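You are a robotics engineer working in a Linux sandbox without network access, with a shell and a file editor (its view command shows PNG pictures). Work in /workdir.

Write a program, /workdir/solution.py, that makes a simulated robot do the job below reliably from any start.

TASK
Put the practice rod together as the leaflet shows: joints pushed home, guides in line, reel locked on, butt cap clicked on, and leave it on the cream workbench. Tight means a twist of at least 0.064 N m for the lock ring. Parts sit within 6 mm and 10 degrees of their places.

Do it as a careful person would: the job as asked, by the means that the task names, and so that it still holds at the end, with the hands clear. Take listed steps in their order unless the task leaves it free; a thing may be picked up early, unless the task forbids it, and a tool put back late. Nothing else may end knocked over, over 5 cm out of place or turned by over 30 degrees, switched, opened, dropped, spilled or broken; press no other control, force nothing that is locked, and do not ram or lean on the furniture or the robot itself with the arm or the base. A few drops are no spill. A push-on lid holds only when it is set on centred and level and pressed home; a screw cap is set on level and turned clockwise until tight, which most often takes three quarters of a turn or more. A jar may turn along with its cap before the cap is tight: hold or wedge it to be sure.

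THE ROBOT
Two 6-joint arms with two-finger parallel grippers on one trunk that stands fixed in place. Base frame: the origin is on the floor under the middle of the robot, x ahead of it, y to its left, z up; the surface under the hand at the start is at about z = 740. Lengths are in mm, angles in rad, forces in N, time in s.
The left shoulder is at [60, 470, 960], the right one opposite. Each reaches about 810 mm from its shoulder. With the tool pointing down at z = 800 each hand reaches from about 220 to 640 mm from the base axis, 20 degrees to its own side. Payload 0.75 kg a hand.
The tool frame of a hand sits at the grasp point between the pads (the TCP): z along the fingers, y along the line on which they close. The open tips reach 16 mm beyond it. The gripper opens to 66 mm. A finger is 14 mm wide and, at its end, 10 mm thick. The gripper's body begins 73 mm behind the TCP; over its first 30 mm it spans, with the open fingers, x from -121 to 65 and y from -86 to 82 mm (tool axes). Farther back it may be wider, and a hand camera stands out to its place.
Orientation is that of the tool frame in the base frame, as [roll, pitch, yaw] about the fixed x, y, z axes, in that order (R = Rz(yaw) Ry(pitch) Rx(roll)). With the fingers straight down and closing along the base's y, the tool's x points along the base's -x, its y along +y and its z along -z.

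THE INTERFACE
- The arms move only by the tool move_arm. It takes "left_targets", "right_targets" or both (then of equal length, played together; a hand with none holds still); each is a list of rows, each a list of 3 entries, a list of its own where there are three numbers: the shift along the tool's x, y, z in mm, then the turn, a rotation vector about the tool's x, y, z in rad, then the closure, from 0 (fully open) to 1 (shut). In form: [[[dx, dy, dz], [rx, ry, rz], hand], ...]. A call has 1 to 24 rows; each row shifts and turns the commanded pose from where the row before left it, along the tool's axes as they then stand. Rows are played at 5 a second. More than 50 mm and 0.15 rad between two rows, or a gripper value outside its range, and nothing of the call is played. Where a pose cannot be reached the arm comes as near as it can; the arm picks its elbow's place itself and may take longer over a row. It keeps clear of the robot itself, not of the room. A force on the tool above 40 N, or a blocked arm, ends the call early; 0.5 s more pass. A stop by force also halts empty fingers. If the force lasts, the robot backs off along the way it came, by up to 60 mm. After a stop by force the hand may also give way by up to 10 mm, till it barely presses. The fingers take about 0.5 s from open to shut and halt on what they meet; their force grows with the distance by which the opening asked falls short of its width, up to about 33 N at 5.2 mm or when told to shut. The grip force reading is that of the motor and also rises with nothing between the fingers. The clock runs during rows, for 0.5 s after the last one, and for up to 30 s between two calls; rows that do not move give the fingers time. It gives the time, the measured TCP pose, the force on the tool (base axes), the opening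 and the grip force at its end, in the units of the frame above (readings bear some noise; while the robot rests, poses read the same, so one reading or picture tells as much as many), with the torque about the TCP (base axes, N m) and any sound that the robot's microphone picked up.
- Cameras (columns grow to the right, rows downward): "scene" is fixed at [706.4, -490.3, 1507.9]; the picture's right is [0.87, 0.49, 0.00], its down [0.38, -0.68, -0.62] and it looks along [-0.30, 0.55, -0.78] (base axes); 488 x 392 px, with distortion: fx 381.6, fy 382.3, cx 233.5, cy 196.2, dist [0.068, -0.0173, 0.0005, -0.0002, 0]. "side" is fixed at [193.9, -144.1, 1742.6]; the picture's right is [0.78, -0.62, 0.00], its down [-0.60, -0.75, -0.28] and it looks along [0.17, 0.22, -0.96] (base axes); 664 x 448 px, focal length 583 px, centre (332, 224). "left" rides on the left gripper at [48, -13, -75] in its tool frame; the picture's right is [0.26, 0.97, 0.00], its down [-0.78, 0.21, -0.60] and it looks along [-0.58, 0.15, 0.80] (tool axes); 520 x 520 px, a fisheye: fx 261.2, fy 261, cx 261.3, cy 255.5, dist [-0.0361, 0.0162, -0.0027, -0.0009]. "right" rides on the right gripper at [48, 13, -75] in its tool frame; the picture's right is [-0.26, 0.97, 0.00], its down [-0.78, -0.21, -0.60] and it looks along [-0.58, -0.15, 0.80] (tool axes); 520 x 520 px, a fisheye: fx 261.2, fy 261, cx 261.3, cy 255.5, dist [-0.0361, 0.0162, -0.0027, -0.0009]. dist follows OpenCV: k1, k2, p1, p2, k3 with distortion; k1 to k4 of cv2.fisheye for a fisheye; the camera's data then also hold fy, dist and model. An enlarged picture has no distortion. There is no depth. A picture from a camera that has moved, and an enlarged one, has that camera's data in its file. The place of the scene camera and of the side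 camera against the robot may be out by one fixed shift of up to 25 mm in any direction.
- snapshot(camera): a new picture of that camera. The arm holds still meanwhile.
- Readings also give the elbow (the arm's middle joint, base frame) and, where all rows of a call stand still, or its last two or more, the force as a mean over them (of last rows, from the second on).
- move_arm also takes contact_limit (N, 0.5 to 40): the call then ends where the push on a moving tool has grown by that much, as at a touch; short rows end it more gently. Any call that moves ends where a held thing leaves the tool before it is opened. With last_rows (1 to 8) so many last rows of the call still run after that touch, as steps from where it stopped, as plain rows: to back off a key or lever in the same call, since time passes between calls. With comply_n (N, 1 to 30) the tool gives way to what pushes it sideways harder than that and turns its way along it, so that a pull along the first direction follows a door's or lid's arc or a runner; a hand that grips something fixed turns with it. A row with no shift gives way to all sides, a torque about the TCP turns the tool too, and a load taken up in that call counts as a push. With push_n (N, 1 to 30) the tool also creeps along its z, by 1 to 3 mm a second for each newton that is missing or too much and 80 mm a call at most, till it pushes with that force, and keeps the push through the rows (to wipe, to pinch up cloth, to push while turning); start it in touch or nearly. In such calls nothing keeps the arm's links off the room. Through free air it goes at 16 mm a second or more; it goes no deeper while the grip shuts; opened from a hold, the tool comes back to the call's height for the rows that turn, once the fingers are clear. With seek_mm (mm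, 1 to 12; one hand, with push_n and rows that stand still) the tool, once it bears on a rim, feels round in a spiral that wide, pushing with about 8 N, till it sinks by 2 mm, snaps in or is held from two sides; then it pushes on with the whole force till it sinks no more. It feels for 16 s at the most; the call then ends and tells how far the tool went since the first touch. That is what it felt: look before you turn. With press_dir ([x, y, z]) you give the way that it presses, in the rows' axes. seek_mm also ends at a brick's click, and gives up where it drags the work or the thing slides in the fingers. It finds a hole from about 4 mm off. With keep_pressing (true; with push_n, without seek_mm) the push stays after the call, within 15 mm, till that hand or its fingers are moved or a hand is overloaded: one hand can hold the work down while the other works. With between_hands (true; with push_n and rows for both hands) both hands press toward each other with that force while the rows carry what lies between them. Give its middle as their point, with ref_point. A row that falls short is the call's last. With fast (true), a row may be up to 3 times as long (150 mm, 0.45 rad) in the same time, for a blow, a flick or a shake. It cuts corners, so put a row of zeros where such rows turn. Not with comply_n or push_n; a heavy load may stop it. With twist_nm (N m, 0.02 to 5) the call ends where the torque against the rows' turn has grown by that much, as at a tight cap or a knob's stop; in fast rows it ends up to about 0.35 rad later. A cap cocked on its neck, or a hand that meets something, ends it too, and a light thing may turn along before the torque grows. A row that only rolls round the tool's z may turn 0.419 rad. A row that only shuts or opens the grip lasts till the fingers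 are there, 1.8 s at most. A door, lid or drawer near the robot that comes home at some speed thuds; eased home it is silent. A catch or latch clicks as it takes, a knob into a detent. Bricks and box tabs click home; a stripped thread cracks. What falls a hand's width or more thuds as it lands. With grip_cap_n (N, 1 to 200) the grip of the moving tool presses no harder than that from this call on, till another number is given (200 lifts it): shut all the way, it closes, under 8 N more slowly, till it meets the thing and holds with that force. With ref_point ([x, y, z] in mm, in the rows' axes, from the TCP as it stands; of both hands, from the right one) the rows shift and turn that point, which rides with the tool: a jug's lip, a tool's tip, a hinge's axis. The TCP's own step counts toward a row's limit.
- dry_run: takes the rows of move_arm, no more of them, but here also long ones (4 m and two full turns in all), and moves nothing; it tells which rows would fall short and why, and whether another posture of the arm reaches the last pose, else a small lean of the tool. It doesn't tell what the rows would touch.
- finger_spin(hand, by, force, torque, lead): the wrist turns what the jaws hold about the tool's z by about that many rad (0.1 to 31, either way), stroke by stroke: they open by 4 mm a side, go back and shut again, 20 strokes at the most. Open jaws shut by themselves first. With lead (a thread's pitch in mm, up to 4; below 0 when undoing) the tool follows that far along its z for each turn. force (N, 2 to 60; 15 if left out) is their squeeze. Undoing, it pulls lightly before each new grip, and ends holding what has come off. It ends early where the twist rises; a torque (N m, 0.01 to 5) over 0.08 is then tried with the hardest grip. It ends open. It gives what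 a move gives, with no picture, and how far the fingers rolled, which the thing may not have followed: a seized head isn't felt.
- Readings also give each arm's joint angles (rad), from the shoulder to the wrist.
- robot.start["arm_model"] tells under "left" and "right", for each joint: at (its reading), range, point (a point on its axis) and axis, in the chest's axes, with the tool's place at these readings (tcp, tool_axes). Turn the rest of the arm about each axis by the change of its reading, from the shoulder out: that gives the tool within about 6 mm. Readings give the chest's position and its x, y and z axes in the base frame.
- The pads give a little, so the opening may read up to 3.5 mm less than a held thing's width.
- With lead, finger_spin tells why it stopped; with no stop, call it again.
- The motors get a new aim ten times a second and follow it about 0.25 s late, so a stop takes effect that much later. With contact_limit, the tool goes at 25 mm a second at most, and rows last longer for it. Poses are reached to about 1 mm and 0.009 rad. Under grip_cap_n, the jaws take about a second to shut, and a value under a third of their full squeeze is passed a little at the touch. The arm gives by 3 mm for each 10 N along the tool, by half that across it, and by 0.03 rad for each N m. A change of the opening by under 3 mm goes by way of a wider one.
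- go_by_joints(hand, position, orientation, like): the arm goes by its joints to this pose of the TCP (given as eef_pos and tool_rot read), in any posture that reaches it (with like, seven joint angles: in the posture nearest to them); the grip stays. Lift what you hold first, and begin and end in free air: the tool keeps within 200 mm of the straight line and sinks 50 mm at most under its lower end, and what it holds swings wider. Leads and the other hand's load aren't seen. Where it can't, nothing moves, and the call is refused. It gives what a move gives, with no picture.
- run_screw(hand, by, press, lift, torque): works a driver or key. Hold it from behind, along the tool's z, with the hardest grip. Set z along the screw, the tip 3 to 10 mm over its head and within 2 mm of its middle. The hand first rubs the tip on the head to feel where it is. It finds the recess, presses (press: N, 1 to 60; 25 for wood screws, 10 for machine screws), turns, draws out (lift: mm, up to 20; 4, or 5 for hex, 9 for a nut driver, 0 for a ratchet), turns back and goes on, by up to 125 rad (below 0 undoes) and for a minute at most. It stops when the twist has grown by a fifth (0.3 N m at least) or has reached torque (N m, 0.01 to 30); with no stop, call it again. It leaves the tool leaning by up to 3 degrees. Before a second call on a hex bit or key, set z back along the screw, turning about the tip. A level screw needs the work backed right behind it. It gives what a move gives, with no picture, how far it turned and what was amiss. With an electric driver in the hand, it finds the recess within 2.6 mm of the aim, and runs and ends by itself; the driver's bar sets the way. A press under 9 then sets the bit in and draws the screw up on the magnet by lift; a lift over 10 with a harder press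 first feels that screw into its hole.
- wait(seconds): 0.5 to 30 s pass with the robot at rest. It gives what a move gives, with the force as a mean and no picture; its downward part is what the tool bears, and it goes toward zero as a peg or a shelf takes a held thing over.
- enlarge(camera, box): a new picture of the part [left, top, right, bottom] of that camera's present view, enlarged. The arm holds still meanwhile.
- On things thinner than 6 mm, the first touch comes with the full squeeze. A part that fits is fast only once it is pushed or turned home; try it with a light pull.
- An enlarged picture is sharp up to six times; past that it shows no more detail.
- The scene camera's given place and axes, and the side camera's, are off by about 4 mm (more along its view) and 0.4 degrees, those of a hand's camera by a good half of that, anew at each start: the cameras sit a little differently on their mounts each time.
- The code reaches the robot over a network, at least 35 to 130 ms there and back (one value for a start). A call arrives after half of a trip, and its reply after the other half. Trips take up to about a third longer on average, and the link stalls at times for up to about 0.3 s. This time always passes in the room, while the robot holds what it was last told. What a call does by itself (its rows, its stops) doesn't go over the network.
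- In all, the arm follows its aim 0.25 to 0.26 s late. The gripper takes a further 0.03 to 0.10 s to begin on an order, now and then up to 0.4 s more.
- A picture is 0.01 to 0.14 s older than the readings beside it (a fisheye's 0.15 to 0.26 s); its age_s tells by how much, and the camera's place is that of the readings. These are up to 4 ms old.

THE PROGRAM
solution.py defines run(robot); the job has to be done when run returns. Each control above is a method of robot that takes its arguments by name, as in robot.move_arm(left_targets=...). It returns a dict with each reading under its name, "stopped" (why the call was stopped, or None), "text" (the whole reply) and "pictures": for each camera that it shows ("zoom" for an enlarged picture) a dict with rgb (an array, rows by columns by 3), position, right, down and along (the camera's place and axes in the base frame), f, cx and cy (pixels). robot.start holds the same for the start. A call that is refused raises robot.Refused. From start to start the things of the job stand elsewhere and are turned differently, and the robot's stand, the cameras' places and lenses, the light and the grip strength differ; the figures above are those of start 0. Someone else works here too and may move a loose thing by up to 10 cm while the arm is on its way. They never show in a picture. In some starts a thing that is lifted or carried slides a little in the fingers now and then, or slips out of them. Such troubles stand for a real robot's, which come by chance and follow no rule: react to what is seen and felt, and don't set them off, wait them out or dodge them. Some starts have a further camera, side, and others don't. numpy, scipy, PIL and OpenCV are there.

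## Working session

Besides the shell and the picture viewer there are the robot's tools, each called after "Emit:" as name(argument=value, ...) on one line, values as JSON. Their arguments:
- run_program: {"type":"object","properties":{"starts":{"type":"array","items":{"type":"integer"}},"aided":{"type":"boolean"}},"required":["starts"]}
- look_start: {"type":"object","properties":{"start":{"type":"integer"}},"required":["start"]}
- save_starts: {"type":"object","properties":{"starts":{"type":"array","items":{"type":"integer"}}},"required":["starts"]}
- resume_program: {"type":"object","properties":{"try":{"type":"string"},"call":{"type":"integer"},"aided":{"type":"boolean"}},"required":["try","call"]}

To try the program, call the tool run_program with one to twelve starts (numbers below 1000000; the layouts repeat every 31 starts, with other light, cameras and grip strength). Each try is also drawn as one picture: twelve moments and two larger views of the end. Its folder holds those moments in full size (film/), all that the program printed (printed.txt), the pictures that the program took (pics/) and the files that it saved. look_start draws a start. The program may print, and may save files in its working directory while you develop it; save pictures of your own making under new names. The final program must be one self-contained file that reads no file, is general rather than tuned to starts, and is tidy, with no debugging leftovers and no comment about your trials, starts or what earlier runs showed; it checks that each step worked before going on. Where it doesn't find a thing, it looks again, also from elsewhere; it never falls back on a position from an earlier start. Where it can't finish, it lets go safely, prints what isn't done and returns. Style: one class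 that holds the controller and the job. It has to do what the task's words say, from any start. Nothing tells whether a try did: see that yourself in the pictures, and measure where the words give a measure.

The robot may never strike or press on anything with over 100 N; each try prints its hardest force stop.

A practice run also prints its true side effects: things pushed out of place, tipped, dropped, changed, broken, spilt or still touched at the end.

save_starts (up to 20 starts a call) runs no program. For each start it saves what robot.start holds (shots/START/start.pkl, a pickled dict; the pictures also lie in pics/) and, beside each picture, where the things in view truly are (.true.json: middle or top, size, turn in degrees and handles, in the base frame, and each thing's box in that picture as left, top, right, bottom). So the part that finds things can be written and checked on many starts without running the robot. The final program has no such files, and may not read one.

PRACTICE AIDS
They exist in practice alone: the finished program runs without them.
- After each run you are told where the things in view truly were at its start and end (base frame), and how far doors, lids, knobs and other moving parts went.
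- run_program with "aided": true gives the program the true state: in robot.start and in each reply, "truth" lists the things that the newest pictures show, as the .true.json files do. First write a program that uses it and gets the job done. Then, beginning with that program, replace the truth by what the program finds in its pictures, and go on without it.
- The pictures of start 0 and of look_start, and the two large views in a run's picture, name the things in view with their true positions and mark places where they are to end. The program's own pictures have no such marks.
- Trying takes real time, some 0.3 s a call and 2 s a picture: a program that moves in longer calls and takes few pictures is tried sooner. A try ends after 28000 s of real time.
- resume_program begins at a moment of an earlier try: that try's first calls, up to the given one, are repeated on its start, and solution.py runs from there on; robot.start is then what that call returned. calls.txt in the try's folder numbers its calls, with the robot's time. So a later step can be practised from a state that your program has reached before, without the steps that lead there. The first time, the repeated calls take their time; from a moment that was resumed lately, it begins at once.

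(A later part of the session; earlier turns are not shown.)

```bash
cd /workdir; cat dev/dbg.py; cat dev/fake.py; ls runs | tail -5
```

```text
import pickle, os
np.set_printoptions(precision=2,suppress=True,linewidth=200)
S6=np.array([1,1,1,1/DEG,1/DEG,1/DEG]); _N=[0]; ME=[None]
def _draw(view,shape,T,screens=(),step=2.,im=None,col=(255,0,255)):
    if im is None: im=view.rgb.astype(np.uint8).copy()
    e,k=marks(view,shape,T,screens,step)
    for u in project(view,at(T,e[:,:3])): cv2.circle(im,tuple(int(round(x*16)) for x in u),12,col,-1,cv2.LINE_AA,4)
    return im
def dump(n,o): pickle.dump(o,open(n+'.pkl','wb'))
def log(*a,view=None,shape=None,T=None,more=(),quiet=False):
    t=''
    if view is not None:
        im=view.rgb.astype(np.uint8).copy()
        for sh,TT in ([(shape,T)] if shape is not None else [])+list(more): im=_draw(view,sh,TT,ME[0].screens() if ME[0] else (),im=im)
        _N[0]+=1; t='[%d]'%_N[0]; cv2.imwrite('d%03d.jpg'%_N[0],im[...,::-1],[1,92])
        pickle.dump(dict(rgb=view.rgb.astype(np.uint8),T=view.T,model=view.model,dist=view.dist,f=view.f,c=view.c,fitT=T,more=[m[1] for m in more],tag=a[:3],
                         tools={h:ME[0].tool(h) for h in HANDS},width=dict(ME[0].width)),open('d%03d.pkl'%_N[0],'wb'))
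    if not a: return
    with open('log.txt','a') as f: print('%6.1f'%ME[0].reply['clock'],t,*[('%.2f'%x if isinstance(x,(float,np.floating)) else x) for x in a],file=f)
SLOT={'yellow':(-68,1,'R'),'blue':(-34,1,'D'),'red':(0,1,'L'),'white':(34,-1,'L'),'green':(68,-1,'R')}
def slot(n):
    v,d,g=SLOT[n]; x=X*d; left=np.cross(Z,-x); z={'L':left,'R':-left,'D':-Z}[g]
    return pose(axes_xz(x,z),[-100*d,v,0])
def restT(t): return pose(rot(Z*np.radians(t['yaw'])),[*t['centre'][:2],764])
def TR(r): return {t['name']:t for t in r['truth']}
def state(b,tag,hs=HANDS):
    r=b.reply
    for h in hs: log(tag,h,'p',b.tool(h)[:3,3],'lag',(b.aim[h]-b.joints[h])*1e3,'F',r[h+'_force'],'w',r[h+'_width'],r[h+'_grasp_force'],r['stopped'] or '',r.get('sound',''))
def overview(b,cam='side',P=(380,0,900),half=110):
    v=make_view(b.lens[cam]); u=project(v,np.array(P,float)); H,W=v.rgb.shape[:2]; hh=half*H/W
    u=np.clip(u,[half,hh],[W-half,H-hh])
    p=b.robot.enlarge(camera=cam,box=[float(x) for x in(u[0]-half,u[1]-hh,u[0]+half,u[1]+hh)])['pictures']['zoom']; log('overview',view=make_view(p))
import base64, zlib
class Count:
    def __init__(s,r,n=0): s.r=r; s.n=n; s.start=r.start; s.Refused=r.Refused
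    def __getattr__(s,k):
        f=getattr(s.r,k)
        def g(**kw):
            s.n+=1; o=f(**kw)
            with open('texts.txt','a') as t: print(s.n,k,{a:b for a,b in kw.items() if 'targets' not in a},'\n'.join(l for l in o['text'].split('\n') if not l.startswith(('left_','right_','chest','truth')))[:400].replace('\n',' | '),file=t)
            return o
        return g
def ckpt(b,name,**extra):
    d={k:v for k,v in b.__dict__.items() if k not in('robot','reply','lens')}
    d['reply0']={k:v for k,v in b.reply.items() if k not in('pictures','truth')}
    d['lens']={c:{**p,'rgb':np.zeros_like(p['rgb'])} for c,p in b.lens.items()}
    open(f'ck_{name}_{b.robot.n}.b64','w').write(base64.b64encode(zlib.compress(pickle.dumps((d,extra,b.robot.n)))).decode()); log('CKPT',name,b.robot.n)
def keep(b,name,*extra):
    d={k:v for k,v in b.__dict__.items() if k not in('robot','reply','lens')}
    pickle.dump((d,extra),open(f'{name}_{b.robot.n}.pkl','wb'))
def begin(robot):
    if CK:
        d,extra,n=pickle.loads(zlib.decompress(base64.b64decode(CK)))
        b=RodBuilder.__new__(RodBuilder); b.__dict__.update(d); b.__dict__.setdefault('fitted',{}); b.robot=Count(robot,n); b.room.edge=b.t0['cream workbench']['top'][0]-340 if hasattr(b,'t0') and not hasattr(b.room,'edge') else b.room.edge; b.reply=b.__dict__.get('reply0',{'clock':0}); ('left_width' in robot.start) and b.note(robot.start); ME[0]=b; b.__dict__.setdefault('plan',{h:b.angles(h) for h in HANDS}); return b,Bag(**extra)
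    b=RodBuilder(Count(robot)); ME[0]=b; return b,None
_W={}
def watch(b):
    r=b.reply
    for h in HANDS:
        if b.held[h] and b.closure[h]==1:
            w,f=r[h+'_width'],r[h+'_grasp_force']
            if f<14: log('TROUBLE',h,b.held[h].name,'w',w,'f',f)
    if 'heard' in r['text']: log('SOUND',r.get('heard'),[l for l in r['text'].split('\n') if 'heard' in l])
def trace(e):
    import traceback
    return ' < '.join(f'{f.name}' for f in traceback.extract_tb(e.__traceback__)[::-1][:5]) if isinstance(e,Setback) else traceback.format_exc()
def run(robot):
    import traceback
    b=RodBuilder(Count(robot)); ME[0]=b
    try: main(b) if 'main' in globals() else b.build()
    except Exception as e:
        log('CRASH',traceback.format_exc()); print('CRASH',repr(e)[:100])
        if 'Fake' in type(robot).__name__: raise
"""kinematic dry run of solution.py: python3 fake.py START.. (vision stubbed)"""
import sys,os,time,pickle,json,glob
os.environ['OMP_NUM_THREADS']='1'
src=open('/workdir/solution.py').read(); exec(src)
from common import load,truth
D='/tmp/fk%s'%sys.argv[1]; os.makedirs(D,exist_ok=True); os.chdir(D)
class Fake:
    Refused=KeyError
    def __init__(s,n):
        s.start=dict(load(n)); s.start['truth']=[dict(v,name=k) for k,v in truth(n).items()]; s.q={}; s.w={h:66. for h in HANDS}; s.t=0; s.calls=0
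        for h in HANDS: s.q[h]=np.array(s.start[h+'_joint angles'])[[0,1,3,4,5,6]]*s.sg(h)
    def sg(s,h): return np.array([-SIDE[h],1,1,-SIDE[h],1,-SIDE[h]])
    def out(s):
        r=dict(stopped=None,text='',clock=s.t); s.calls+=1
        for h in HANDS: r.update({h+'_joint angles':np.insert(s.q[h]*s.sg(h),2,0),h+'_width':s.w[h],h+'_grasp_force':32,h+'_force':[0,0,0],h+'_moment':np.zeros(3)})
        return r
    def move_arm(s,**k):
        for h in HANDS:
            rows=k.get(h+'_targets',[])
            T=forward(h,s.q[h])
            for d,r,c in rows:
                assert norm(np.array(d))<=50 and norm(np.array(r))<=(.15 if any(d) or any(r[:2]) else .419),(d,r)
                T=T@pose(rot(r),d); s.w[h]=max(4,66*(1-c))
                Q=[q for q in (posture(h,T,-.21,b) for b in (1,-1)) if q is not None]; assert Q,(h,T)
                s.q[h]=min(Q,key=lambda q:norm(q-s.q[h]))
            if rows: n=len(rows)
        s.t+=n*.2+.6; return s.out()
    def go_by_joints(s,hand,like,**k): s.q[hand]=np.delete(like,2)*s.sg(hand); s.t+=2; return s.out()
    def wait(s,**k): return s.out()
    def enlarge(s,camera,box): return dict(text='',pictures={'zoom':s.start['pictures'][camera]})
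    def finger_spin(s,hand,**k): s.w[hand]=36; return s.out()
    def snapshot(s,camera): s.calls+=1; return dict(text='',pictures=s.start['pictures'],truth=s.start['truth'])
def buttT(t):
    a=np.radians(t['yaw']); x=heading(a)
    if x[1]>0: x=-x
    z=np.cross(Z,-x)
    return pose(axes_xz(x,z),np.array([*t['centre'][:2],766])-138.5*x-0.5*z)
def reelT(t):
    r=t['small fly reel']; pv=[v for k,v in t.items() if 'spool' in k][0]['pivot']; d=np.subtract(r['centre'][:2],pv[:2]); z=-heading(np.arctan2(d[1],d[0]))
    return pose(np.column_stack([np.cross(Z,z),Z,z]),np.array([*pv[:2],757])-HUB[2]*z)
def world(n):
    t=truth(n); W={'rest':restT(t['section rest']),'butt':buttT(t['cork-gripped butt section']),'reel':reelT(t)}
    for k,v in (('ring','lock ring'),('cap','butt cap')): W[k]=pose(axes_xz(Z,X),[*t[v]['centre'][:2],740])
    for k in SLOTS: W[k]=W['rest']@SLOTS[k]
    return W,t['cream workbench']['top'][0]-340
G=Bag(); TROUBLE=float(os.environ.get('TROUBLE',0))
def stub():
    R=RodBuilder
    def cal(s):
        for h in HANDS: s.park(h)
        s.find(['rest']); T=s.place['rest']
        for h in HANDS:
            for q in s.sight_poses(h,T[:3,3]): s.travel(h,q)
            s.park(h)
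        s.place = {'rest': T, **{name: T @ slot for name, slot in SLOTS.items()}}
        s.room.edge, s.search_near, s.calibrated = G.edge, np.array([470, -120]), True
    R.calibrate=cal
    def spot(s,hand,view,name):
        T=G.W[name]; P=at(T,[BULK[name][:,:3].mean(0)]) if name not in ORDER else at(T,BULK[name][[1,5,-2],:3])
        if norm(project(view,P)-view.c).max()<225 and norm(P-view.T[:3,3]).max()<560 and not any(hides(f,s.mount[hand][:3,3],at(inv(s.tool(hand)),P)).any() for f in fingers(55)): return T
    R.spot=spot
    def see(s,hand,name,T,*a,**k):
        if name not in s.place and not any(p and p.name in s.rod and name in s.rod for p in s.held.values()): G.W[name]=T
        return T
    R.see=see
    def holds(s,h,rolled=0):
        if G.r.random()<TROUBLE:
            p=s.held[h]; name=s.rod[-1] if p.name in s.rod else p.name; c=np.clip(s.tool(h)[:2,3]+G.r.normal(0,50,2),(G.edge+70,-400),(560,400))
            yaw=G.r.uniform(-3,3) if len(s.load(h))<25 else G.r.choice([-1.57,1.57])+G.r.normal(0,.2)
            L=lying(name); G.W[name]=pose(turn(2,yaw),(*c,740+(L[0] if name in FITTINGS else 12 if name=='butt' else 5)))@L[1][G.r.integers(2)*(name in ORDER)]
            log('DROP',name,c,yaw); s.held[h]=None; s.search_near=s.tool(h)[:2,3]; return False
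        return True
    R.holds=holds
    R.relate=lambda *a,**k:{h:None for h in HANDS}
    globals()['find_dot']=lambda *a:np.zeros(2)
    _l=log
    globals()['log']=lambda *a,view=None,**k:_l(*a)
    _i=R.__init__; _n=R.note
    def init(s,r): _i(s,r); s.lag={h:np.zeros((2,6)) for h in HANDS}
    def note(s,r): _n(s,r); s.clicks+=1
    R.__init__=init; R.note=note
    R.sight_ring=lambda s,d=1:inv(s.skew)@s.carried('left')@s.fitted['ring']
    _t=R.turn_ring
    def tr(s,by):
        f=_t(s,by)
        if s.fitted['ring'][0,3]<=LOCKED: f.twist,f.along=.15,.2
        return f
    R.turn_ring=tr
stub()
import io,contextlib,re
for n in map(int,sys.argv[1:]):
    if os.path.exists('log.txt'): os.remove('log.txt')
    f=Fake(n%31); t=time.time(); G.W,G.edge=world(n%31); G.r=np.random.default_rng(n); o=io.StringIO()
    with contextlib.redirect_stdout(o): run(f)
    L=open('log.txt').read().split('\n'); os.system(f'cp log.txt /tmp/fake{n}.txt')
    print(n,o.getvalue().strip()[:150].replace('The rod is put together and lies on the bench.','ok'),'sim %.0f cpu %.0f'%(f.t,time.time()-t),'st',' '.join('%.0f'%float(l.split()[2]) for l in L if ' stage ' in l),
      'look',sum(' lookout ' in l for l in L),'picks',*['%s%s:%s'%(l.split()[2][0],l.split()[3],l.split('cost ')[1].split('.')[0]) for l in L if ' PICK ' in l and (l.split()[3] not in SECTIONS or float(l.split('cost ')[1].split()[0])>30)],
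      'free',*[re.search(r'\((-?\d+)',l).group(1) for l in L if 'free place' in l],*['\n   '+l[:150] for l in L if 'SETBACK' in l or 'DROP' in l],flush=True)
043_start48
043_start63
043_start66
044_start74
044_start82
```

```bash
cd /workdir; for r in 044_start74 044_start82; do echo == $r; grep -n -E "SETBACK|DONE|MISSED|BLOCKED|SOUND|TROUBLE" runs/$r/log.txt | cut -c1-170; done
```

```text
== 044_start74
52: 146.1  DONE yellow 41
174: 351.3  MISSED
195: 382.2  SOUND snap ['heard: snap']
202: 390.6  DONE yellow 184
249: 471.4  SOUND snap ['heard: snap']
256: 478.9  DONE green 234
305: 566.0  SOUND snap ['heard: snap']
312: 574.5  DONE blue 287
367: 666.0  SOUND snap ['heard: snap']
374: 673.2  DONE white 345
440: 844.4  SETBACK 1 the butt part has rolled in the right hand sight_joint < join < step < attempt
470: 908.8  SOUND snap ['heard: snap']
477: 918.7  DONE butt 454
524:1105.2  SOUND snap ['heard: snap']
525:1109.6  DONE reel 519
543:1143.8  SETBACK 1 an arm fell short play < move < travel < approach < face_end
570:1205.3  SETBACK 2 the rows must be a list of 1 to 24 entries Traceback (most recent call last):
622:1243.5  SETBACK 3 the rows must be a list of 1 to 24 entries Traceback (most recent call last):
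672:1282.5  SETBACK 4 the rows must be a list of 1 to 24 entries Traceback (most recent call last):
750:1397.4  SETBACK 5 the rows must be a list of 1 to 24 entries Traceback (most recent call last):
800:1430.7  SETBACK 6 the rows must be a list of 1 to 24 entries Traceback (most recent call last):
852:1466.4  SETBACK 7 the rows must be a list of 1 to 24 entries Traceback (most recent call last):
902:1502.5  SETBACK 8 the rows must be a list of 1 to 24 entries Traceback (most recent call last):
978:1622.1  SETBACK 9 the rows must be a list of 1 to 24 entries Traceback (most recent call last):
1028:1683.5  SETBACK 10 the rows must be a list of 1 to 24 entries Traceback (most recent call last):
1078:1721.8  SETBACK 11 the rows must be a list of 1 to 24 entries Traceback (most recent call last):
1128:1774.6  SETBACK 12 the rows must be a list of 1 to 24 entries Traceback (most recent call last):
1202:1897.1  SETBACK 13 the rows must be a list of 1 to 24 entries Traceback (most recent call last):
1252:1936.5  SETBACK 14 the rows must be a list of 1 to 24 entries Traceback (most recent call last):
1304:1975.1  SETBACK 15 the rows must be a list of 1 to 24 entries Traceback (most recent call last):
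1336:1996.5  SETBACK 16 an arm fell short play < move < travel < park < put_down
== 044_start82
52: 133.6  DONE yellow 39
172: 335.0  SOUND snap ['heard: snap']
179: 343.8  DONE yellow 161
228: 436.5  SOUND snap ['heard: snap']
235: 444.7  DONE green 215
294: 539.9  SOUND snap ['heard: snap']
301: 548.4  DONE blue 277
348: 635.4  SOUND snap ['heard: snap']
355: 643.2  DONE white 328
405: 768.1  SETBACK 1 stopped in row 1 (right hand): the force on the tool passed its limit at 40 N (the readings are from after the stop); the commanded pose is now the 
418: 790.3  SETBACK 2 stopped in row 1 (right hand): the force on the tool passed its limit at 40 N (the readings are from after the stop); the commanded pose is now the 
435: 828.9  SETBACK 3 an arm fell short play < move < travel < approach < join
450: 847.9  SETBACK 4 the butt part has rolled in the right hand sight_joint < join < step < attempt
503:1019.3  SETBACK 5 the butt part has rolled in the right hand sight_joint < join < step < attempt
533:1063.7  SOUND snap ['heard: snap']
540:1072.1  DONE butt 520
605:1322.2  REEL BLOCKED
616:1375.0  SOUND snap ['heard: snap']
617:1379.0  DONE reel 626
662:1455.2  SETBACK 1 the rows must be a list of 1 to 24 entries Traceback (most recent call last):
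714:1497.8  SETBACK 2 the rows must be a list of 1 to 24 entries Traceback (most recent call last):
764:1565.5  SETBACK 3 the rows must be a list of 1 to 24 entries Traceback (most recent call last):
816:1599.4  SETBACK 4 the rows must be a list of 1 to 24 entries Traceback (most recent call last):
892:1720.5  SETBACK 5 the rows must be a list of 1 to 24 entries Traceback (most recent call last):
944:1762.9  SETBACK 6 the rows must be a list of 1 to 24 entries Traceback (most recent call last):
994:1811.5  SETBACK 7 the rows must be a list of 1 to 24 entries Traceback (most recent call last):
1044:1852.2  SETBACK 8 the rows must be a list of 1 to 24 entries Traceback (most recent call last):
1100:1936.9  SETBACK 9 an arm fell short play < move < travel < approach < face_end
1125:1977.9  SETBACK 10 the rows must be a list of 1 to 24 entries Traceback (most recent call last):
1175:2017.2  SETBACK 11 the rows must be a list of 1 to 24 entries Traceback (most recent call last):
1227:2051.2  SETBACK 12 the rows must be a list of 1 to 24 entries Traceback (most recent call last):
1301:2156.6  SETBACK 13 the rows must be a list of 1 to 24 entries Traceback (most recent call last):
1351:2189.9  SETBACK 14 the rows must be a list of 1 to 24 entries Traceback (most recent call last):
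1401:2228.9  SETBACK 15 the rows must be a list of 1 to 24 entries Traceback (most recent call last):
1437:2277.3  SETBACK 16 there is no free way for the left hand travel < put_down < clear_hands < attempt
```

```bash
cd /workdir; for r in 044_start74 044_start82; do echo == $r; awk '/PICK right ring/{f=1} f' runs/$r/log.txt | grep -E " end |relate|ring " | head -32 | cut -c1-170; done
```

```text
== 044_start74
1109.6  PICK right ring [339.7   43.35 739.29] cost 0.00 z [ 0.  0. -1.]
1120.5 [206] see right ring 0.99 0.00 107 [ 0.2  -0.82  2.41 -0.44  0.37 -0.  ]
1120.5     band ring 0.00
1122.7 [207] see right ring 0.93 0.00 120 [-0.44  0.53  0.15 -0.14 -0.25  0.  ]
1122.7     band ring 0.13
1129.4 [208] hold right ring 0.95 0.00 123 at [11.65 -0.07 -8.14] off [-8.11 -0.04 -3.43] dir [ 0.01  0.   -1.  ] g 176.53 w 28.00
1143.8 [210] hold right ring 0.96 0.00 123 at [11.64 -0.08 -8.11] off [-8.08 -0.05 -3.43] dir [ 0.01 -0.   -1.  ] g -178.09 w 28.00
1171.6 [212] hold right ring 0.94 0.00 123 at [11.35 -0.09 -7.87] off [-7.87 -0.05 -3.64] dir [-0.  0. -1.] g 81.11 w 28.00
1173.2  relate [0.96 0.95] [206, 270] [0.77 0.8  0.96]
1173.2     end [331.88  -1.23   1.42] dir [ 0.94 -0.22]
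1178.4  relate [0.95 0.96] [207, 231] [0.96 0.95 0.95]
1178.4     end [283.64   0.67  -0.1 ] dir [-0.16  0.28]
1182.7  relate [0.95 0.92] [206, 199] [0.86 0.93 0.93]
1182.7     end [268.37  -0.18  -0.13] dir [-0.12  0.38]
1186.4  relate [0.97 0.96] [207, 199] [0.97 0.77 0.96]
1186.4     end [258.14   0.16   1.09] dir [-0.19 -0.15]
1189.9  relate [0.95 0.96] [192, 208] [0.93 0.81 0.95]
1189.9     end [249.97   0.09   0.9 ] dir [-0.33 -0.02]
1195.3 [218]    ring 250.30 250.64 1.02 0.97 0.93
1197.6 [219]    ring 250.53 250.83 1.01 0.96 0.93
1201.1 [220]    ring 250.73 250.70 0.96 0.94 0.96
1223.8 [223]    ring 250.71 250.98 0.91 0.95 0.88
1227.9 [224]    ring 250.89 250.86 0.92 0.94 0.88
1230.3 [225]    ring 250.87 250.82 0.92 0.95 0.91
1230.3 [226]    ring 250.83 250.79 0.94 0.96 0.93
1235.2 [227]    ring 250.81 250.65 0.96 0.94 0.97
1237.6 [228]    ring 250.70 250.69 0.96 0.93 0.97
1239.6 [229]    ring 250.69 250.62 0.95 0.91 0.95
1261.6 [232]    ring 250.65 250.94 0.99 0.94 0.95
1265.8 [233]    ring 250.84 250.99 0.98 0.95 0.91
1268.2 [234]    ring 250.94 251.01 0.98 0.96 0.89
1268.2 [235]    ring 250.99 250.96 0.97 0.96 0.88
== 044_start82
1379.0  PICK right ring [557.88 -15.   740.61] cost 31.20 z [ 0.43  0.25 -0.87]
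1385.5 [248] see right ring 0.95 0.00 115 [ 1.46  1.06 -0.64 -0.16  0.27  0.  ]
1385.5     band ring 0.00
1387.7 [249] see right ring 0.96 0.00 129 [-0.01 -0.48  0.36 -0.1   0.24  0.  ]
1387.7     band ring 0.02
1394.2 [250] hold right ring 0.90 0.00 120 at [11.66  1.14 -2.39] off [-3.97 -0.21 -1.54] dir [-0.51 -0.   -0.86] g 29.55 w 27.40
1410.1 [252] hold right ring 0.93 0.00 120 at [11.76  1.15 -2.47] off [-3.98 -0.24 -1.4 ] dir [-0.51 -0.   -0.86] g 29.26 w 27.40
1411.6  relate [0.99 0.92] [199, 289] [0.71 0.95 0.95]
1411.6     end [329.93  -1.61  -3.71] dir [ 0.73 -0.22]
1416.6  relate [0.93 0.93] [206, 245] [0.89 0.8  0.93]
1416.6     end [284.01   1.88   0.27] dir [-0.22  0.55]
1421.2  relate [0.92 0.92] [205, 289] [0.88 0.81 0.91]
1421.2     end [283.46  -1.65   0.56] dir [-0.01 -0.09]
1425.4  relate [0.91 0.93] [206, 228] [0.81 0.75 0.92]
1425.4     end [281.18   0.88  -0.43] dir [-0.   -0.27]
1429.2  relate [0.94 0.92] [206, 208] [0.91 0.73 0.93]
1429.2     end [268.64   1.4   -0.38] dir [ 0.32 -0.48]
1432.0  relate [0.97 0.94] [201, 197] [0.96 0.76 0.96]
1432.0     end [258.76  -0.06  -0.12] dir [-0.39  0.51]
1435.5  relate [0.98 0.93] [184, 182] [0.96 0.73 0.95]
1435.5     end [251.89  -0.39   0.73] dir [ 0.09 -0.21]
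1438.3  relate [0.98 0.93] [186, 191] [0.95 0.76 0.95]
1438.3     end [249.74  -1.46   0.65] dir [-0.64  0.09]
1443.2 [261]    ring 250.30 250.39 1.10 0.96 0.98
1447.2 [262]    ring 250.36 250.58 1.04 0.95 0.98
1449.3 [263]    ring 250.50 250.64 1.07 0.98 0.99
1452.3 [264]    ring 250.60 250.54 0.95 0.94 0.96
1476.7 [267]    ring 250.56 250.95 1.02 0.92 0.99
1480.5 [268]    ring 250.82 251.01 1.00 0.91 0.98
1483.1 [269]    ring 250.95 251.01 1.00 0.93 0.99
1485.0 [270]    ring 250.99 250.98 1.00 0.94 0.98
1488.6 [271]    ring 250.98 250.80 1.01 0.91 0.98
```

```bash
cd /workdir; sed -n '385,540p' runs/044_start82/log.txt | grep -v -E "residual|band|travel" | cut -c1-200 | head -120
```

```text
 717.1     off [  1.69   0.86 -14.14]
 719.3     before closing [148.59   0.15  -8.39] g 35.11
 723.7 [138] hold right butt 1.05 0.67 255 at [148.56   3.47  -5.19] off [-1.61 -0.04  6.04] dir [-0.97 -0.01 -0.26] g 34.09 w 23.80
 723.7  free place (-92, array([ 377., -156.,  753.]), array([ 0.65, -0.76])) 120
 742.7 [139] hold right butt 1.09 0.74 256 at [148.53   3.53  -5.16] off [-1.61 -0.07  6.04] dir [-0.97 -0.01 -0.26] g 34.86 w 23.80
 746.5 [140] hold right butt 1.10 0.79 256 at [148.57   3.45  -5.14] off [-1.59 -0.06  5.98] dir [-0.97 -0.01 -0.26] g 34.37 w 23.80
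 748.8  near right p [ 481.62 -267.33  773.47] lag [  0.59 -19.64  17.23 -14.25 -10.71  -4.43] F [-15.0, -7.1, 3.3] w 23.80 27.90  
 751.5  down right p [ 481.3  -266.44  764.88] lag [0. 0. 0. 0. 0. 0.] F [10.5, 4.0, 3.7] w 23.80 27.90 stopped in row 11 (right hand): the force on the tool changed by as much as was asked; the comma
 753.7  eased right p [ 479.29 -267.74  772.23] lag [ -0.07 -18.65 -17.28   0.49  10.71  -1.94] F [11.4, 5.2, -6.2] w 23.80 27.70  
 753.7 [141] hold right butt 1.09 0.80 255 at [148.6    3.46  -5.04] off [-1.57 -0.06  5.91] dir [-0.97 -0.01 -0.26] g 34.96 w 23.80
 758.5 [142] see right butt 1.00 0.36 214 [  0.51  -1.06  -9.56 -15.5   18.94   0.05]
 758.5  PICK right butt [ 375.94 -156.27  755.23] cost 0.00 z [-0.23  0.27 -0.93]
 761.7 [143] see right butt 1.08 0.57 236 [-1.24  0.91 -1.54 -4.01  3.37  0.27]
 764.6 [144] see right butt 1.09 0.63 271 [-0.27 -0.19 -0.71 -0.27  0.27  0.12]
 764.6     off [  0.84  -0.16 -32.45]
 767.3     before closing [66.84  1.47  2.68] g 92.95
 768.1  SETBACK 1 stopped in row 1 (right hand): the force on the tool passed its limit at 40 N (the readings are from after the stop); the commanded pose is now the measured one play < grip < take < 
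 771.3 [145] hold left white 0.85 0.21 63 at [155.23   1.99  -2.81] off [ 0.51  1.51 -3.06] dir [ 0.99 -0.01  0.16] g -170.79 w 6.70
 775.9 [146] lookout right [ 432.95 -313.1  1020.89]
 775.9 [147] spot right butt 0.83 [ 369.08 -161.95  751.89] butt 1.13 0.77
 775.9  PICK right butt [ 369.08 -161.95  751.89] cost 0.00 z [-0.24  0.25 -0.94]
 784.0 [148] see right butt 1.08 0.52 227 [ 0.69 -0.07  0.67  1.5  -1.84 -0.15]
 786.6 [149] see right butt 1.10 0.71 264 [-0.67  0.5  -0.96 -0.03 -0.03  0.13]
 786.6     off [  0.57  -0.57 -28.33]
 789.5     before closing [67.77  1.7  -2.27] g -1.66
 790.3  SETBACK 2 stopped in row 1 (right hand): the force on the tool passed its limit at 40 N (the readings are from after the stop); the commanded pose is now the measured one play < grip < take < 
 794.0 [150] hold left white 0.85 0.22 64 at [155.2    2.    -2.17] off [ 0.36  1.64 -2.43] dir [ 0.99 -0.01  0.14] g -171.29 w 6.70
 798.4 [151] lookout right [ 458.32 -307.79 1018.75]
 798.4 [152] spot right butt 0.81 [ 366.17 -165.07  751.4 ] butt 1.11 0.79
 798.4  PICK right butt [ 366.17 -165.07  751.4 ] cost 0.00 z [-0.24  0.24 -0.94]
 806.2 [153] see right butt 1.05 0.38 229 [-0.08 -0.32  0.05  2.4  -2.45 -0.14]
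 809.3 [154] see right butt 1.11 0.68 262 [ 0.08 -0.73  0.33  0.02  0.02  0.05]
 809.3     off [  1.35  -0.81 -26.63]
 812.0     before closing [65.66  2.4  -1.95] g 3.20
 816.4 [155] hold right butt 1.01 0.66 225 at [65.87 -0.31 -2.36] off [-0.83 -0.47  2.18] dir [-0.94  0.03 -0.35] g 4.42 w 17.00
 816.4  stage 12.57 [-0.96  0.27  2.67 -1.18 -0.6   0.64  0.96] [-0.73  0.12  1.47  1.96 -0.79 -2.05] [0.83 0.7  1.71 2.43 1.55 0.79]
 828.9  anchored left [  0.43  -4.94  -4.42  16.95  -3.45 -14.58]
 828.9 [156] hold left white 0.87 0.27 66 at [156.35   2.13  -1.04] off [ 0.25  1.96 -1.31] dir [ 0.99 -0.02  0.16] g -171.93 w 6.90
 828.9 [157] hold right butt 1.01 0.59 225 at [65.76 -0.31 -2.22] off [-0.76 -0.46  2.06] dir [-0.94  0.03 -0.34] g 4.53 w 17.00
 828.9  stage 3.57 [-1.54 -1.54  2.85  0.12  0.61  0.73 -0.21] [-0.93  0.36  1.26  1.58 -0.67 -1.5 ] [0.48 0.28 2.22 2.06 1.49 0.59]
 835.4 [158] hold left white 0.79 0.25 64 at [155.74   1.97  -0.63] off [ 0.14  1.86 -0.88] dir [ 0.99 -0.01  0.14] g -172.07 w 6.90
 845.0 [159] hold right butt 0.89 0.44 229 at [65.78 -0.34 -2.8 ] off [-0.87 -0.53  2.63] dir [-0.95  0.03 -0.31] g 4.37 w 17.10
 847.9  relate [0.79 1.   0.76 0.75] [90, 143, 83, 130] [0.62 0.75 0.8  0.81 0.62 0.64 0.6 ]
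 847.9     dot -0.00 0.03 -7.67 172.21
 847.9     dot -0.04 0.29 -143.10 174.77
 847.9     dot -0.00 0.72 -79.20 34.81
 847.9     dot 1.01 1.00 -142.55 29.06
 847.9  SETBACK 4 the butt part has rolled in the right hand sight_joint < join < step < attempt
 858.3 [162] hold left white 0.80 0.28 67 at [153.28   1.94  -1.21] off [ 0.2   1.76 -1.45] dir [ 0.99 -0.01  0.13] g -172.24 w 6.90
 858.3 [163] hold right butt 0.90 0.47 249 at [65.88  2.35  2.4 ] off [-1.04 -0.6   3.14] dir [-0.95  0.03 -0.31] g 146.43 w 17.00
 858.3  free place (-82, array([ 493., -551.,  753.]), array([-0.32,  0.95])) 120
 891.3 [164] hold right butt 1.03 0.64 251 at [65.74  1.59  1.62] off [-0.75 -0.44  2.1 ] dir [-0.94  0.03 -0.33] g 147.37 w 17.00
 895.9 [165] hold right butt 1.04 0.60 251 at [65.75  1.56  1.57] off [-0.73 -0.45  2.04] dir [-0.94  0.03 -0.33] g 147.62 w 17.00
 898.5  near right p [ 470.03 -481.65  771.95] lag [ 0.01 12.68 -7.58 -9.03  2.46  9.18] F [-8.8, -1.2, 3.1] w 17.00 28.60  
 901.1  down right p [ 469.3  -481.98  763.08] lag [0. 0. 0. 0. 0. 0.] F [-4.8, -0.6, 0.5] w 17.00 28.10 stopped in row 10 (right hand): the force on the tool changed by as much as was asked; the comm
 903.3  eased right p [ 468.51 -481.02  763.85] lag [ -0.83 -26.05   6.27  -0.64  -0.1   -4.56] F [11.0, 0.3, -6.0] w 17.00 27.90  
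 903.3 [166] hold right butt 1.00 0.63 251 at [65.84  1.58  1.61] off [-0.73 -0.45  2.08] dir [-0.94  0.03 -0.33] g 147.59 w 17.00
 908.3 [167] see right butt 1.02 0.75 227 [-6.1  -1.88 -6.17 -3.7  11.73 -2.05]
 908.3  OVER right blue 60.00 -163.00
 908.3  stage 5.06 [ 0.85 -1.29  1.58  0.28 -0.39  0.11 -0.44] [-1.16  0.85  1.23  1.9   0.87 -2.06] [ 1.23  0.58  0.68 -1.36  1.73  1.38]
 918.5 [168] hold left white 0.83 0.25 66 at [152.86   1.55  -1.67] off [ 0.23  1.31 -1.85] dir [ 0.99 -0.    0.12] g -172.40 w 6.80
 938.9 [169] see right blue 0.86 0.26 294 [-27.52  -1.06  -0.4   -0.17  -3.85   4.78]
 944.6 [170] see right blue 0.93 0.27 284 [-2.24  4.96 -1.87 -0.79  0.15  0.04]
 947.8     before closing [65.56 -3.62  4.64] g -166.11
 953.6 [171] hold right blue 0.95 0.54 146 at [63.33 -0.91  0.19] off [-0.12 -0.84  0.37] dir [ 0.96 -0.    0.29] g -166.87 w 4.50
 953.6  OVER left white 155.00 190.00
 953.6  stage 2.52 [ 1.1  -0.39  0.37  0.04 -1.25  0.02 -0.1 ] [-1.2   0.72  1.58  1.67  1.01 -1.99] [ 1.12  0.49  1.05 -1.21  1.33  1.71]
 959.5 [172] hold right blue 1.02 0.42 146 at [59.95  0.55 -3.87] off [ 1.34 -0.36 -3.65] dir [ 0.94 -0.01  0.35] g -166.71 w 4.50
 961.9 [173] see left white 0.88 0.22 246 [ 0.93  4.42  6.21  0.54  0.52 -1.34]
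 964.9 [174] see left white 0.85 0.25 248 [-4.73  0.9  -1.12  0.36 -0.22 -1.88]
 968.0     before closing [167.58   1.44   3.23] g -170.74
 974.6 [175] hold left white 1.02 0.26 62 at [162.03   0.37  -1.48] off [ 0.34  0.12 -1.48] dir [0.98 0.01 0.22] g -170.61 w 7.90
 974.6  PICK right butt [ 479.12 -551.69  752.07] cost 0.00 z [ 0.1  -0.32 -0.94]
 987.0 [176] see right butt 1.10 0.71 245 [ 0.52 -0.29  0.26 -0.71  2.   -0.07]
 989.5 [177] see right butt 1.05 0.73 276 [-0.33 -0.05 -0.95  0.25  0.04 -0.08]
 989.5     off [ -1.18   3.27 -25.89]
 992.1     before closing [66.06  1.47 -1.72] g 102.88
 996.5 [178] hold right butt 1.00 0.63 260 at [66.14  1.83  0.43] off [-0.65  0.06  1.77] dir [-0.94 -0.01 -0.34] g 101.11 w 17.30
 996.5  stage 5.60 [-2.58 -1.45  3.24 -0.62 -0.37  0.36  0.33] [-1.32  0.3   1.07  0.66  0.7  -0.75] [ 1.4   0.13  2.41 -2.4   1.43 -0.29]
1004.9 [179] hold left white 1.03 0.26 61 at [161.9    0.77  -2.07] off [ 0.45  0.43 -2.12] dir [0.98 0.   0.21] g -170.74 w 7.80
1016.7 [180] hold right butt 0.93 0.15 274 at [66.18  1.75  0.37] off [-0.57  0.04  1.69] dir [-0.95 -0.01 -0.32] g 100.61 w 17.80
1019.3  relate [0.96 0.94 0.94 0.9 ] [79, 95, 120, 83] [0.57 0.93 0.93]
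1019.3     dot 1.43 1.00 8.22 173.42
1019.3     dot 1.36 1.00 -37.55 29.04
1019.3  SETBACK 5 the butt part has rolled in the right hand sight_joint < join < step < attempt
1025.5 [183] hold left white 0.97 0.28 62 at [161.93   0.38  -2.71] off [ 0.6   0.33 -2.65] dir [0.98 0.01 0.22] g -179.05 w 7.80
1025.5 [184] hold right butt 0.93 0.16 270 at [66.17  1.15  1.33] off [-0.56  0.03  1.66] dir [-0.95 -0.01 -0.32] g 137.99 w 17.20
1025.5  stage 8.56 [-0.47 -0.23  2.36 -0.9   1.9   0.07 -0.17] [-1.23  0.3   1.3   1.2   0.98 -1.81] [ 1.13  0.2   2.18 -2.46  0.89 -0.67]
1032.1 [185] hold left white 0.97 0.15 63 at [161.89   0.47  -2.19] off [ 0.48  0.43 -2.14] dir [ 0.98 -0.    0.22] g -179.10 w 7.80
1035.5 [186] hold right butt 0.98 0.48 270 at [66.18  1.05  1.25] off [-0.52  0.04  1.54] dir [-0.95 -0.01 -0.32] g 138.18 w 17.20
1038.4  relate [0.95 0.97 0.95 0.82] [80, 162, 110, 98] [0.67 0.92 0.92]
1038.4     dot 1.20 1.00 1.50 173.42
1038.4     dot 1.60 1.00 2.85 29.31
1038.4     joint [18.22 -1.76 -5.48] [-1.12 -0.65  0.38]
1045.1  relate [0.97 0.95 0.94 0.9 ] [72, 89, 102, 101] [0.93 0.94 0.93]
1045.1     dot 1.03 1.00 -0.43 173.38
1045.1     dot 1.54 1.00 -0.15 28.97
1045.1     joint [ 3.86 -0.9   1.74] [-0.17 -0.33  0.18]
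1050.4  relate [0.94 0.95 0.92 0.87] [81, 90, 146, 106] [0.89 0.91 0.92]
1050.4     dot 1.09 1.00 0.29 173.36
1050.4     dot 1.61 1.00 0.06 29.38
1050.4     joint [ 5.45 -0.32  1.01] [-0.13  0.65 -0.49]
1055.0  relate [0.98 0.96 0.98 0.94] [74, 63, 75, 95] [0.72 0.96 0.96]
1055.0     dot 1.21 1.00 -0.54 173.36
1055.0     dot 1.42 1.00 -0.16 28.81
1055.0     joint [-5.2   0.21  0.27] [ 0.53 -0.2  -0.25]
1059.2  relate [0.97 0.94 0.95 0.95] [75, 54, 62, 97] [0.95 0.95 0.95]
1059.2     dot 1.14 1.00 -0.06 173.34
1059.2     dot 1.30 1.00 -0.23 28.84
1059.2     joint [-12.86  -0.17   0.2 ] [-0.47  0.3  -0.56]
1063.7  SOUND snap ['heard: snap']
1063.7  pushed left p [ 396.78    0.93 1155.03] lag [-9.22  8.86 -0.13 -1.88 -1.8  -4.22] F [-0.4, 2.6, 7.6] w 7.80 27.50  
1063.7  pushed right p [ 376.64  -35.69 1075.74] lag [ -2.67 -39.39 -18.7  -11.52 -13.07  13.69] F [-2.6, -6.0, -11.2] w 17.20 28.40  
1064.7  relate [0.98 1.   1.   0.97] [78, 20, 24, 91] [0.93 0.98 0.98]
1064.7     dot 1.21 1.00 -0.02 173.35
1064.7     dot 1.15 1.00 -0.09 29.59
1064.7     joint [-24.72  -0.37  -0.21] [-0.19 -0.99  0.78]
1072.1  DONE butt 520
```

```bash
cd /workdir; sed -n '540,617p' runs/044_start82/log.txt | grep -v -E "residual|band|travel" | cut -c1-200; echo; sed -n '477,525p' runs/044_start74/log.txt | grep -v -E "residual|band|travel" | cut -c1-200
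```

```text
1072.1  DONE butt 520
1072.1  OVER left butt 135.00 315.00
1072.1  stage 2.72 [-0.59 -0.2   1.18 -0.3   0.35  0.03 -0.49] [-0.56  0.87  0.85 -1.38  1.69  1.75] [ 1.09  0.28  2.   -2.71  0.99 -0.35]
1077.4 [199] hold right butt 1.00 0.44 310 at [66.06  1.54  1.52] off [-0.65 -0.08  2.06] dir [-0.95 -0.01 -0.3 ] g 136.54 w 17.20
1088.7 [200] see left butt 0.97 0.44 334 [ 2.61 -0.84 -0.73  0.01 -0.61 -1.19]
1091.3 [201] see left butt 0.95 0.47 321 [ 0.1   0.24 -0.66  0.06 -0.26 -0.9 ]
1093.8     before closing [145.21  -0.55  -1.2 ] g -52.42
1099.9 [202] hold left butt 0.91 0.38 322 at [145.14  -0.71  -0.62] off [-0.25 -0.06  0.91] dir [0.96 0.02 0.27] g -52.68 w 24.30
1099.9  PICK right reel [445.28 -17.03 758.43] cost 0.00 z [ 0.  0. -1.]
1109.6 [203] see right reel 0.99 0.22 362 [-0.26 -1.23  1.55 -0.8   1.32 -0.18]
1112.0 [204] see right reel 0.97 0.24 376 [-0.26 -0.36 -1.03 -0.01  0.21  0.04]
1112.0     off [ -2.73   2.01 -34.25]
1114.0 [205] see right reel 0.98 0.28 373 [ 0.3  -0.12 -0.05 -0.06 -0.39 -0.08]
1114.0     off [ -0.59   1.52 -32.32]
1116.2 [206] see right reel 0.99 0.29 358 [-0.49  0.87  0.39  0.05  0.34  0.14]
1116.2     off [  1.    -0.44 -32.24]
1119.2     before closing [-0.91  5.68 43.3 ] g 90.95
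1123.6 [207] hold right reel 0.96 0.27 365 at [-0.07  5.24 43.61] off [0.91 0.05 1.25] dir [0.01 1.   0.01] g 90.34 w 60.60
1123.6  stage 1.72 [ 0.12  1.06 -0.18  0.19  0.38 -0.09 -0.28] [-0.45  0.58  1.39 -1.36  1.49  2.01] [ 0.81  0.68  1.71 -1.14 -1.08 -0.91]
1129.7 [208] hold left butt 0.90 0.37 320 at [145.2   -0.38  -0.36] off [-0.14 -0.06  0.5 ] dir [0.96 0.01 0.26] g -52.96 w 23.90
1143.5 [209] hold right reel 0.86 0.02 365 at [-0.04  5.33 43.78] off [1.08 0.02 1.34] dir [0.01 1.   0.01] g 90.27 w 60.60
1146.1  relate [0.87 0.84 0.8  0.93] [323, 571, 184, 314] [0.73 0.86 0.85]
1146.1     reel [18.97  2.21  8.33  0.97 -0.08  1.37] toe [18.97  1.46  8.28]
1155.6  relate [0.92 0.85 0.74 0.92] [345, 571, 394, 319] [0.79 0.85 0.85 0.84 0.85 0.83 0.83]
1155.6     reel [ 8.77 -0.89  1.   -0.67  0.35 -0.74] toe [ 8.78 -0.49  1.18]
1170.2  relate [0.93 0.86 0.76 0.95] [346, 567, 390, 316] [0.87 0.87 0.87 0.86 0.86 0.85 0.85]
1170.2     reel [12.89 -0.14  0.13  0.19  0.17 -0.66] toe [12.89  0.22  0.22]
1186.3  relate [0.93 0.85 0.79 0.95] [345, 566, 392, 315] [0.88 0.88 0.88]
1186.3     reel [10.73  2.45  2.37  0.04 -0.59 -0.5 ] toe [10.73  2.72  2.05]
1196.2  relate [0.94 0.83 0.76 0.96] [345, 564, 393, 319] [0.87 0.84 0.83 0.82 0.82 0.81 0.81]
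1196.2     reel [10.56  0.22  0.74 -0.09 -0.12  0.04] toe [10.56  0.2   0.67]
1214.6  relate [0.93 0.85 0.77 0.95] [344, 569, 399, 318] [0.72 0.87 0.87]
1214.6     reel [8.34 1.02 1.93 0.28 0.21 0.25] toe [8.34 0.88 2.04]
1223.7  relate [0.93 0.86 0.75 0.96] [343, 571, 390, 328] [0.87 0.87 0.87 0.86 0.86 0.85 0.85]
1223.7     reel [4.28 0.79 0.07 0.25 0.03 0.55] toe [4.28 0.49 0.08]
1236.5  relate [0.94 0.87 0.74 0.95] [343, 569, 391, 328] [0.87 0.87 0.87 0.86 0.87 0.85 0.85]
1236.5     reel [ 4.41  0.24  0.21  0.61 -0.4   0.39] toe [ 4.41  0.03 -0.01]
1250.4  relate [0.94 0.86 0.74 0.96] [342, 568, 411, 330] [0.77 0.87 0.87 0.86 0.86 0.85 0.85]
1250.4     reel [ 4.37 -0.29  0.3   0.79 -0.63  0.23] toe [ 4.37 -0.41 -0.04]
1265.1  relate [0.94 0.86 0.77 0.96] [342, 570, 393, 329] [0.87 0.88 0.88 0.87 0.87 0.86 0.86]
1265.1     reel [ 4.24 -0.4   0.81  0.64 -1.38  0.48] toe [ 4.25 -0.65  0.06]
1281.1  relate [0.94 0.86 0.77 0.96] [341, 570, 403, 330] [0.87 0.88 0.88 0.87 0.87 0.86 0.86]
1281.1     reel [ 4.11 -1.13  0.85  0.65 -1.43  0.59] toe [ 4.12 -1.45  0.06]
1295.4  relate [0.93 0.87 0.73 0.95] [340, 570, 399, 329] [0.87 0.87 0.87 0.86 0.86 0.85 0.85]
1295.4     reel [ 4.16 -1.54  1.12  0.73 -2.02  0.85] toe [ 4.19 -2.    0.02]
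1306.6  relate [0.93 0.86 0.77 0.95] [340, 570, 398, 328] [0.84 0.87 0.87 0.87 0.87 0.85 0.85]
1306.6     reel [ 4.07 -1.95  1.29  0.78 -2.26  0.98] toe [ 4.09 -2.48  0.05]
1316.5  relate [0.94 0.86 0.77 0.95] [339, 570, 402, 336] [0.88 0.88 0.88]
1316.5     reel [ 4.03 -2.28  1.54  0.81 -2.57  1.32] toe [ 4.07 -2.99  0.14]
1322.2  REEL BLOCKED
1325.3  relate [0.88 0.87 0.71 0.97] [320, 571, 179, 301] [0.81 0.85 0.85 0.84 0.84 0.83 0.83]
1325.3     reel [20.26  2.69  1.65 -0.01 -1.2   0.33] toe [20.27  2.51  0.99]
1336.4  relate [0.92 0.86 0.7  0.96] [338, 570, 393, 322] [0.86 0.81 0.8  0.8  0.8  0.79 0.78]
1336.4     reel [ 5.91  0.86  0.46 -0.33  0.46  0.96] toe [5.92 0.34 0.71]
1348.4  relate [0.93 0.84 0.77 0.95] [341, 570, 400, 319] [0.83 0.87 0.87]
1348.4     reel [ 8.17  1.99  2.02  0.33 -0.24 -0.42] toe [8.17 2.22 1.89]
1354.4  relate [0.92 0.85 0.76 0.96] [338, 571, 392, 326] [0.87 0.86 0.87 0.85 0.86 0.84 0.84]
1354.4     reel [ 4.19  3.22  0.28  0.43 -0.59  0.63] toe [ 4.19  2.87 -0.04]
1364.6  relate [0.92 0.84 0.74 0.96] [338, 570, 391, 327] [0.87 0.86 0.86 0.85 0.85 0.84 0.84]
1364.6     reel [ 4.21  2.37  0.55  0.58 -1.04  0.71] toe [ 4.22  1.98 -0.02]
1375.0  SOUND snap ['heard: snap']
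1379.0  DONE reel 626

 918.7  DONE butt 454
 918.7  OVER left butt 135.00 315.00
 918.7  stage 1.89 [-0.4   0.72  0.65 -0.23  0.27  0.01 -0.04] [-0.46  0.88  0.92 -1.3   1.84  1.87] [ 1.21  0.55  1.66 -2.34  1.05 -0.65]
 924.4 [181] hold right butt 0.96 0.28 295 at [69.44  0.59  0.47] off [-0.13 -0.26  0.69] dir [-0.98  0.01 -0.18] g 148.81 w 18.20
 951.8 [182] see left butt 0.99 0.47 318 [ 1.87  3.    1.34  1.43 -1.37 -0.82]
 954.6 [183] see left butt 0.94 0.34 320 [ 0.5   0.28 -1.23 -0.1   0.08 -0.49]
 957.4     before closing [143.88  -3.21   0.57] g -45.46
 963.3 [184] hold left butt 0.89 0.36 320 at [143.52  -1.88  -2.01] off [-0.73 -0.11  2.65] dir [ 0.96 -0.01  0.27] g -45.71 w 24.20
 963.3  PICK right reel [491.43  45.06 759.83] cost 21.20 z [ 0.31  0.15 -0.94]
 972.3 [185] see right reel 1.03 0.50 264 [ 4.38  5.34  1.82  0.89 -1.05  0.38]
 974.8 [186] see right reel 1.02 0.51 277 [ 0.25  0.19  0.23 -0.11  0.02 -0.14]
 974.8     off [  0.01  -0.4  -36.15]
 978.6     before closing [ 2.68 -2.08 43.4 ] g 106.00
 983.3 [187] hold right reel 1.00 0.47 280 at [ 0.43 -1.52 43.89] off [ 2.96  0.25 -4.82] dir [-0.47  0.87 -0.16] g 106.56 w 60.30
 983.3  stage 2.37 [ 0.21  1.18 -0.13  0.32  0.1  -0.17  0.1 ] [-0.44  0.53  1.42 -1.32  1.44  2.01] [ 0.83  0.78  1.71 -0.85 -1.26 -1.66]
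 990.5 [188] hold left butt 0.88 0.31 319 at [143.51  -1.84  -1.93] off [-0.7  -0.07  2.57] dir [ 0.97 -0.01  0.26] g -45.28 w 24.10
 999.2 [189] hold right reel 0.85 0.04 280 at [ 0.49 -1.35 43.97] off [ 3.    0.23 -4.63] dir [-0.47  0.87 -0.16] g 106.58 w 60.30
1001.6  relate [0.81 0.84 0.75 0.94] [324, 451, 191, 292] [0.74 0.81 0.83 0.8  0.82 0.79 0.81]
1001.6     reel [16.65 -1.75 10.64 -0.4   0.31  0.56] toe [16.65 -2.05 10.81]
1017.5  relate [0.81 0.83 0.72 0.9 ] [324, 451, 176, 254] [0.8  0.8  0.81 0.8  0.8  0.77 0.79]
1017.5     reel [14.4   1.02  1.57 -0.2  -0.47  0.35] toe [14.4   0.83  1.31]
1032.2  relate [0.87 0.82 0.73 0.92] [264, 451, 242, 307] [0.83 0.83 0.83 0.83 0.83 0.82 0.82]
1032.2     reel [12.82  1.83  2.87 -0.35 -0.73 -0.2 ] toe [12.82  1.94  2.47]
1047.7  relate [0.83 0.82 0.69 0.9 ] [324, 451, 185, 259] [0.81 0.81 0.81 0.8  0.8  0.77 0.79]
1047.7     reel [11.52  0.48  1.68  0.12  0.1  -0.19] toe [11.52  0.59  1.74]
1059.5  relate [0.87 0.82 0.68 0.84] [345, 452, 318, 264] [0.79 0.8  0.79 0.79 0.76 0.76 0.75]
1059.5     reel [ 9.59 -0.75  0.7  -0.06  0.51 -1.84] toe [9.61 0.25 0.98]
1073.7  relate [0.86 0.82 0.71 0.87] [345, 452, 308, 256] [0.8  0.81 0.81 0.81 0.81 0.79 0.8 ]
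1073.7     reel [11.36  1.34  1.97  0.35  0.09 -0.55] toe [11.36  1.64  2.02]
1085.1  relate [0.88 0.84 0.75 0.9 ] [343, 451, 309, 258] [0.84 0.83 0.83 0.82 0.82 0.81 0.8 ]
1085.1     reel [ 4.33  3.05  0.28  1.06 -0.41 -0.05] toe [4.33 3.07 0.05]
1094.6  relate [0.88 0.81 0.71 0.91] [343, 451, 314, 261] [0.83 0.8  0.81 0.8  0.79 0.78 0.79]
1094.6     reel [ 4.31  2.21  0.34  1.38 -0.73 -0.01] toe [ 4.31  2.22 -0.06]
1105.2  SOUND snap ['heard: snap']
1109.6  DONE reel 519
```

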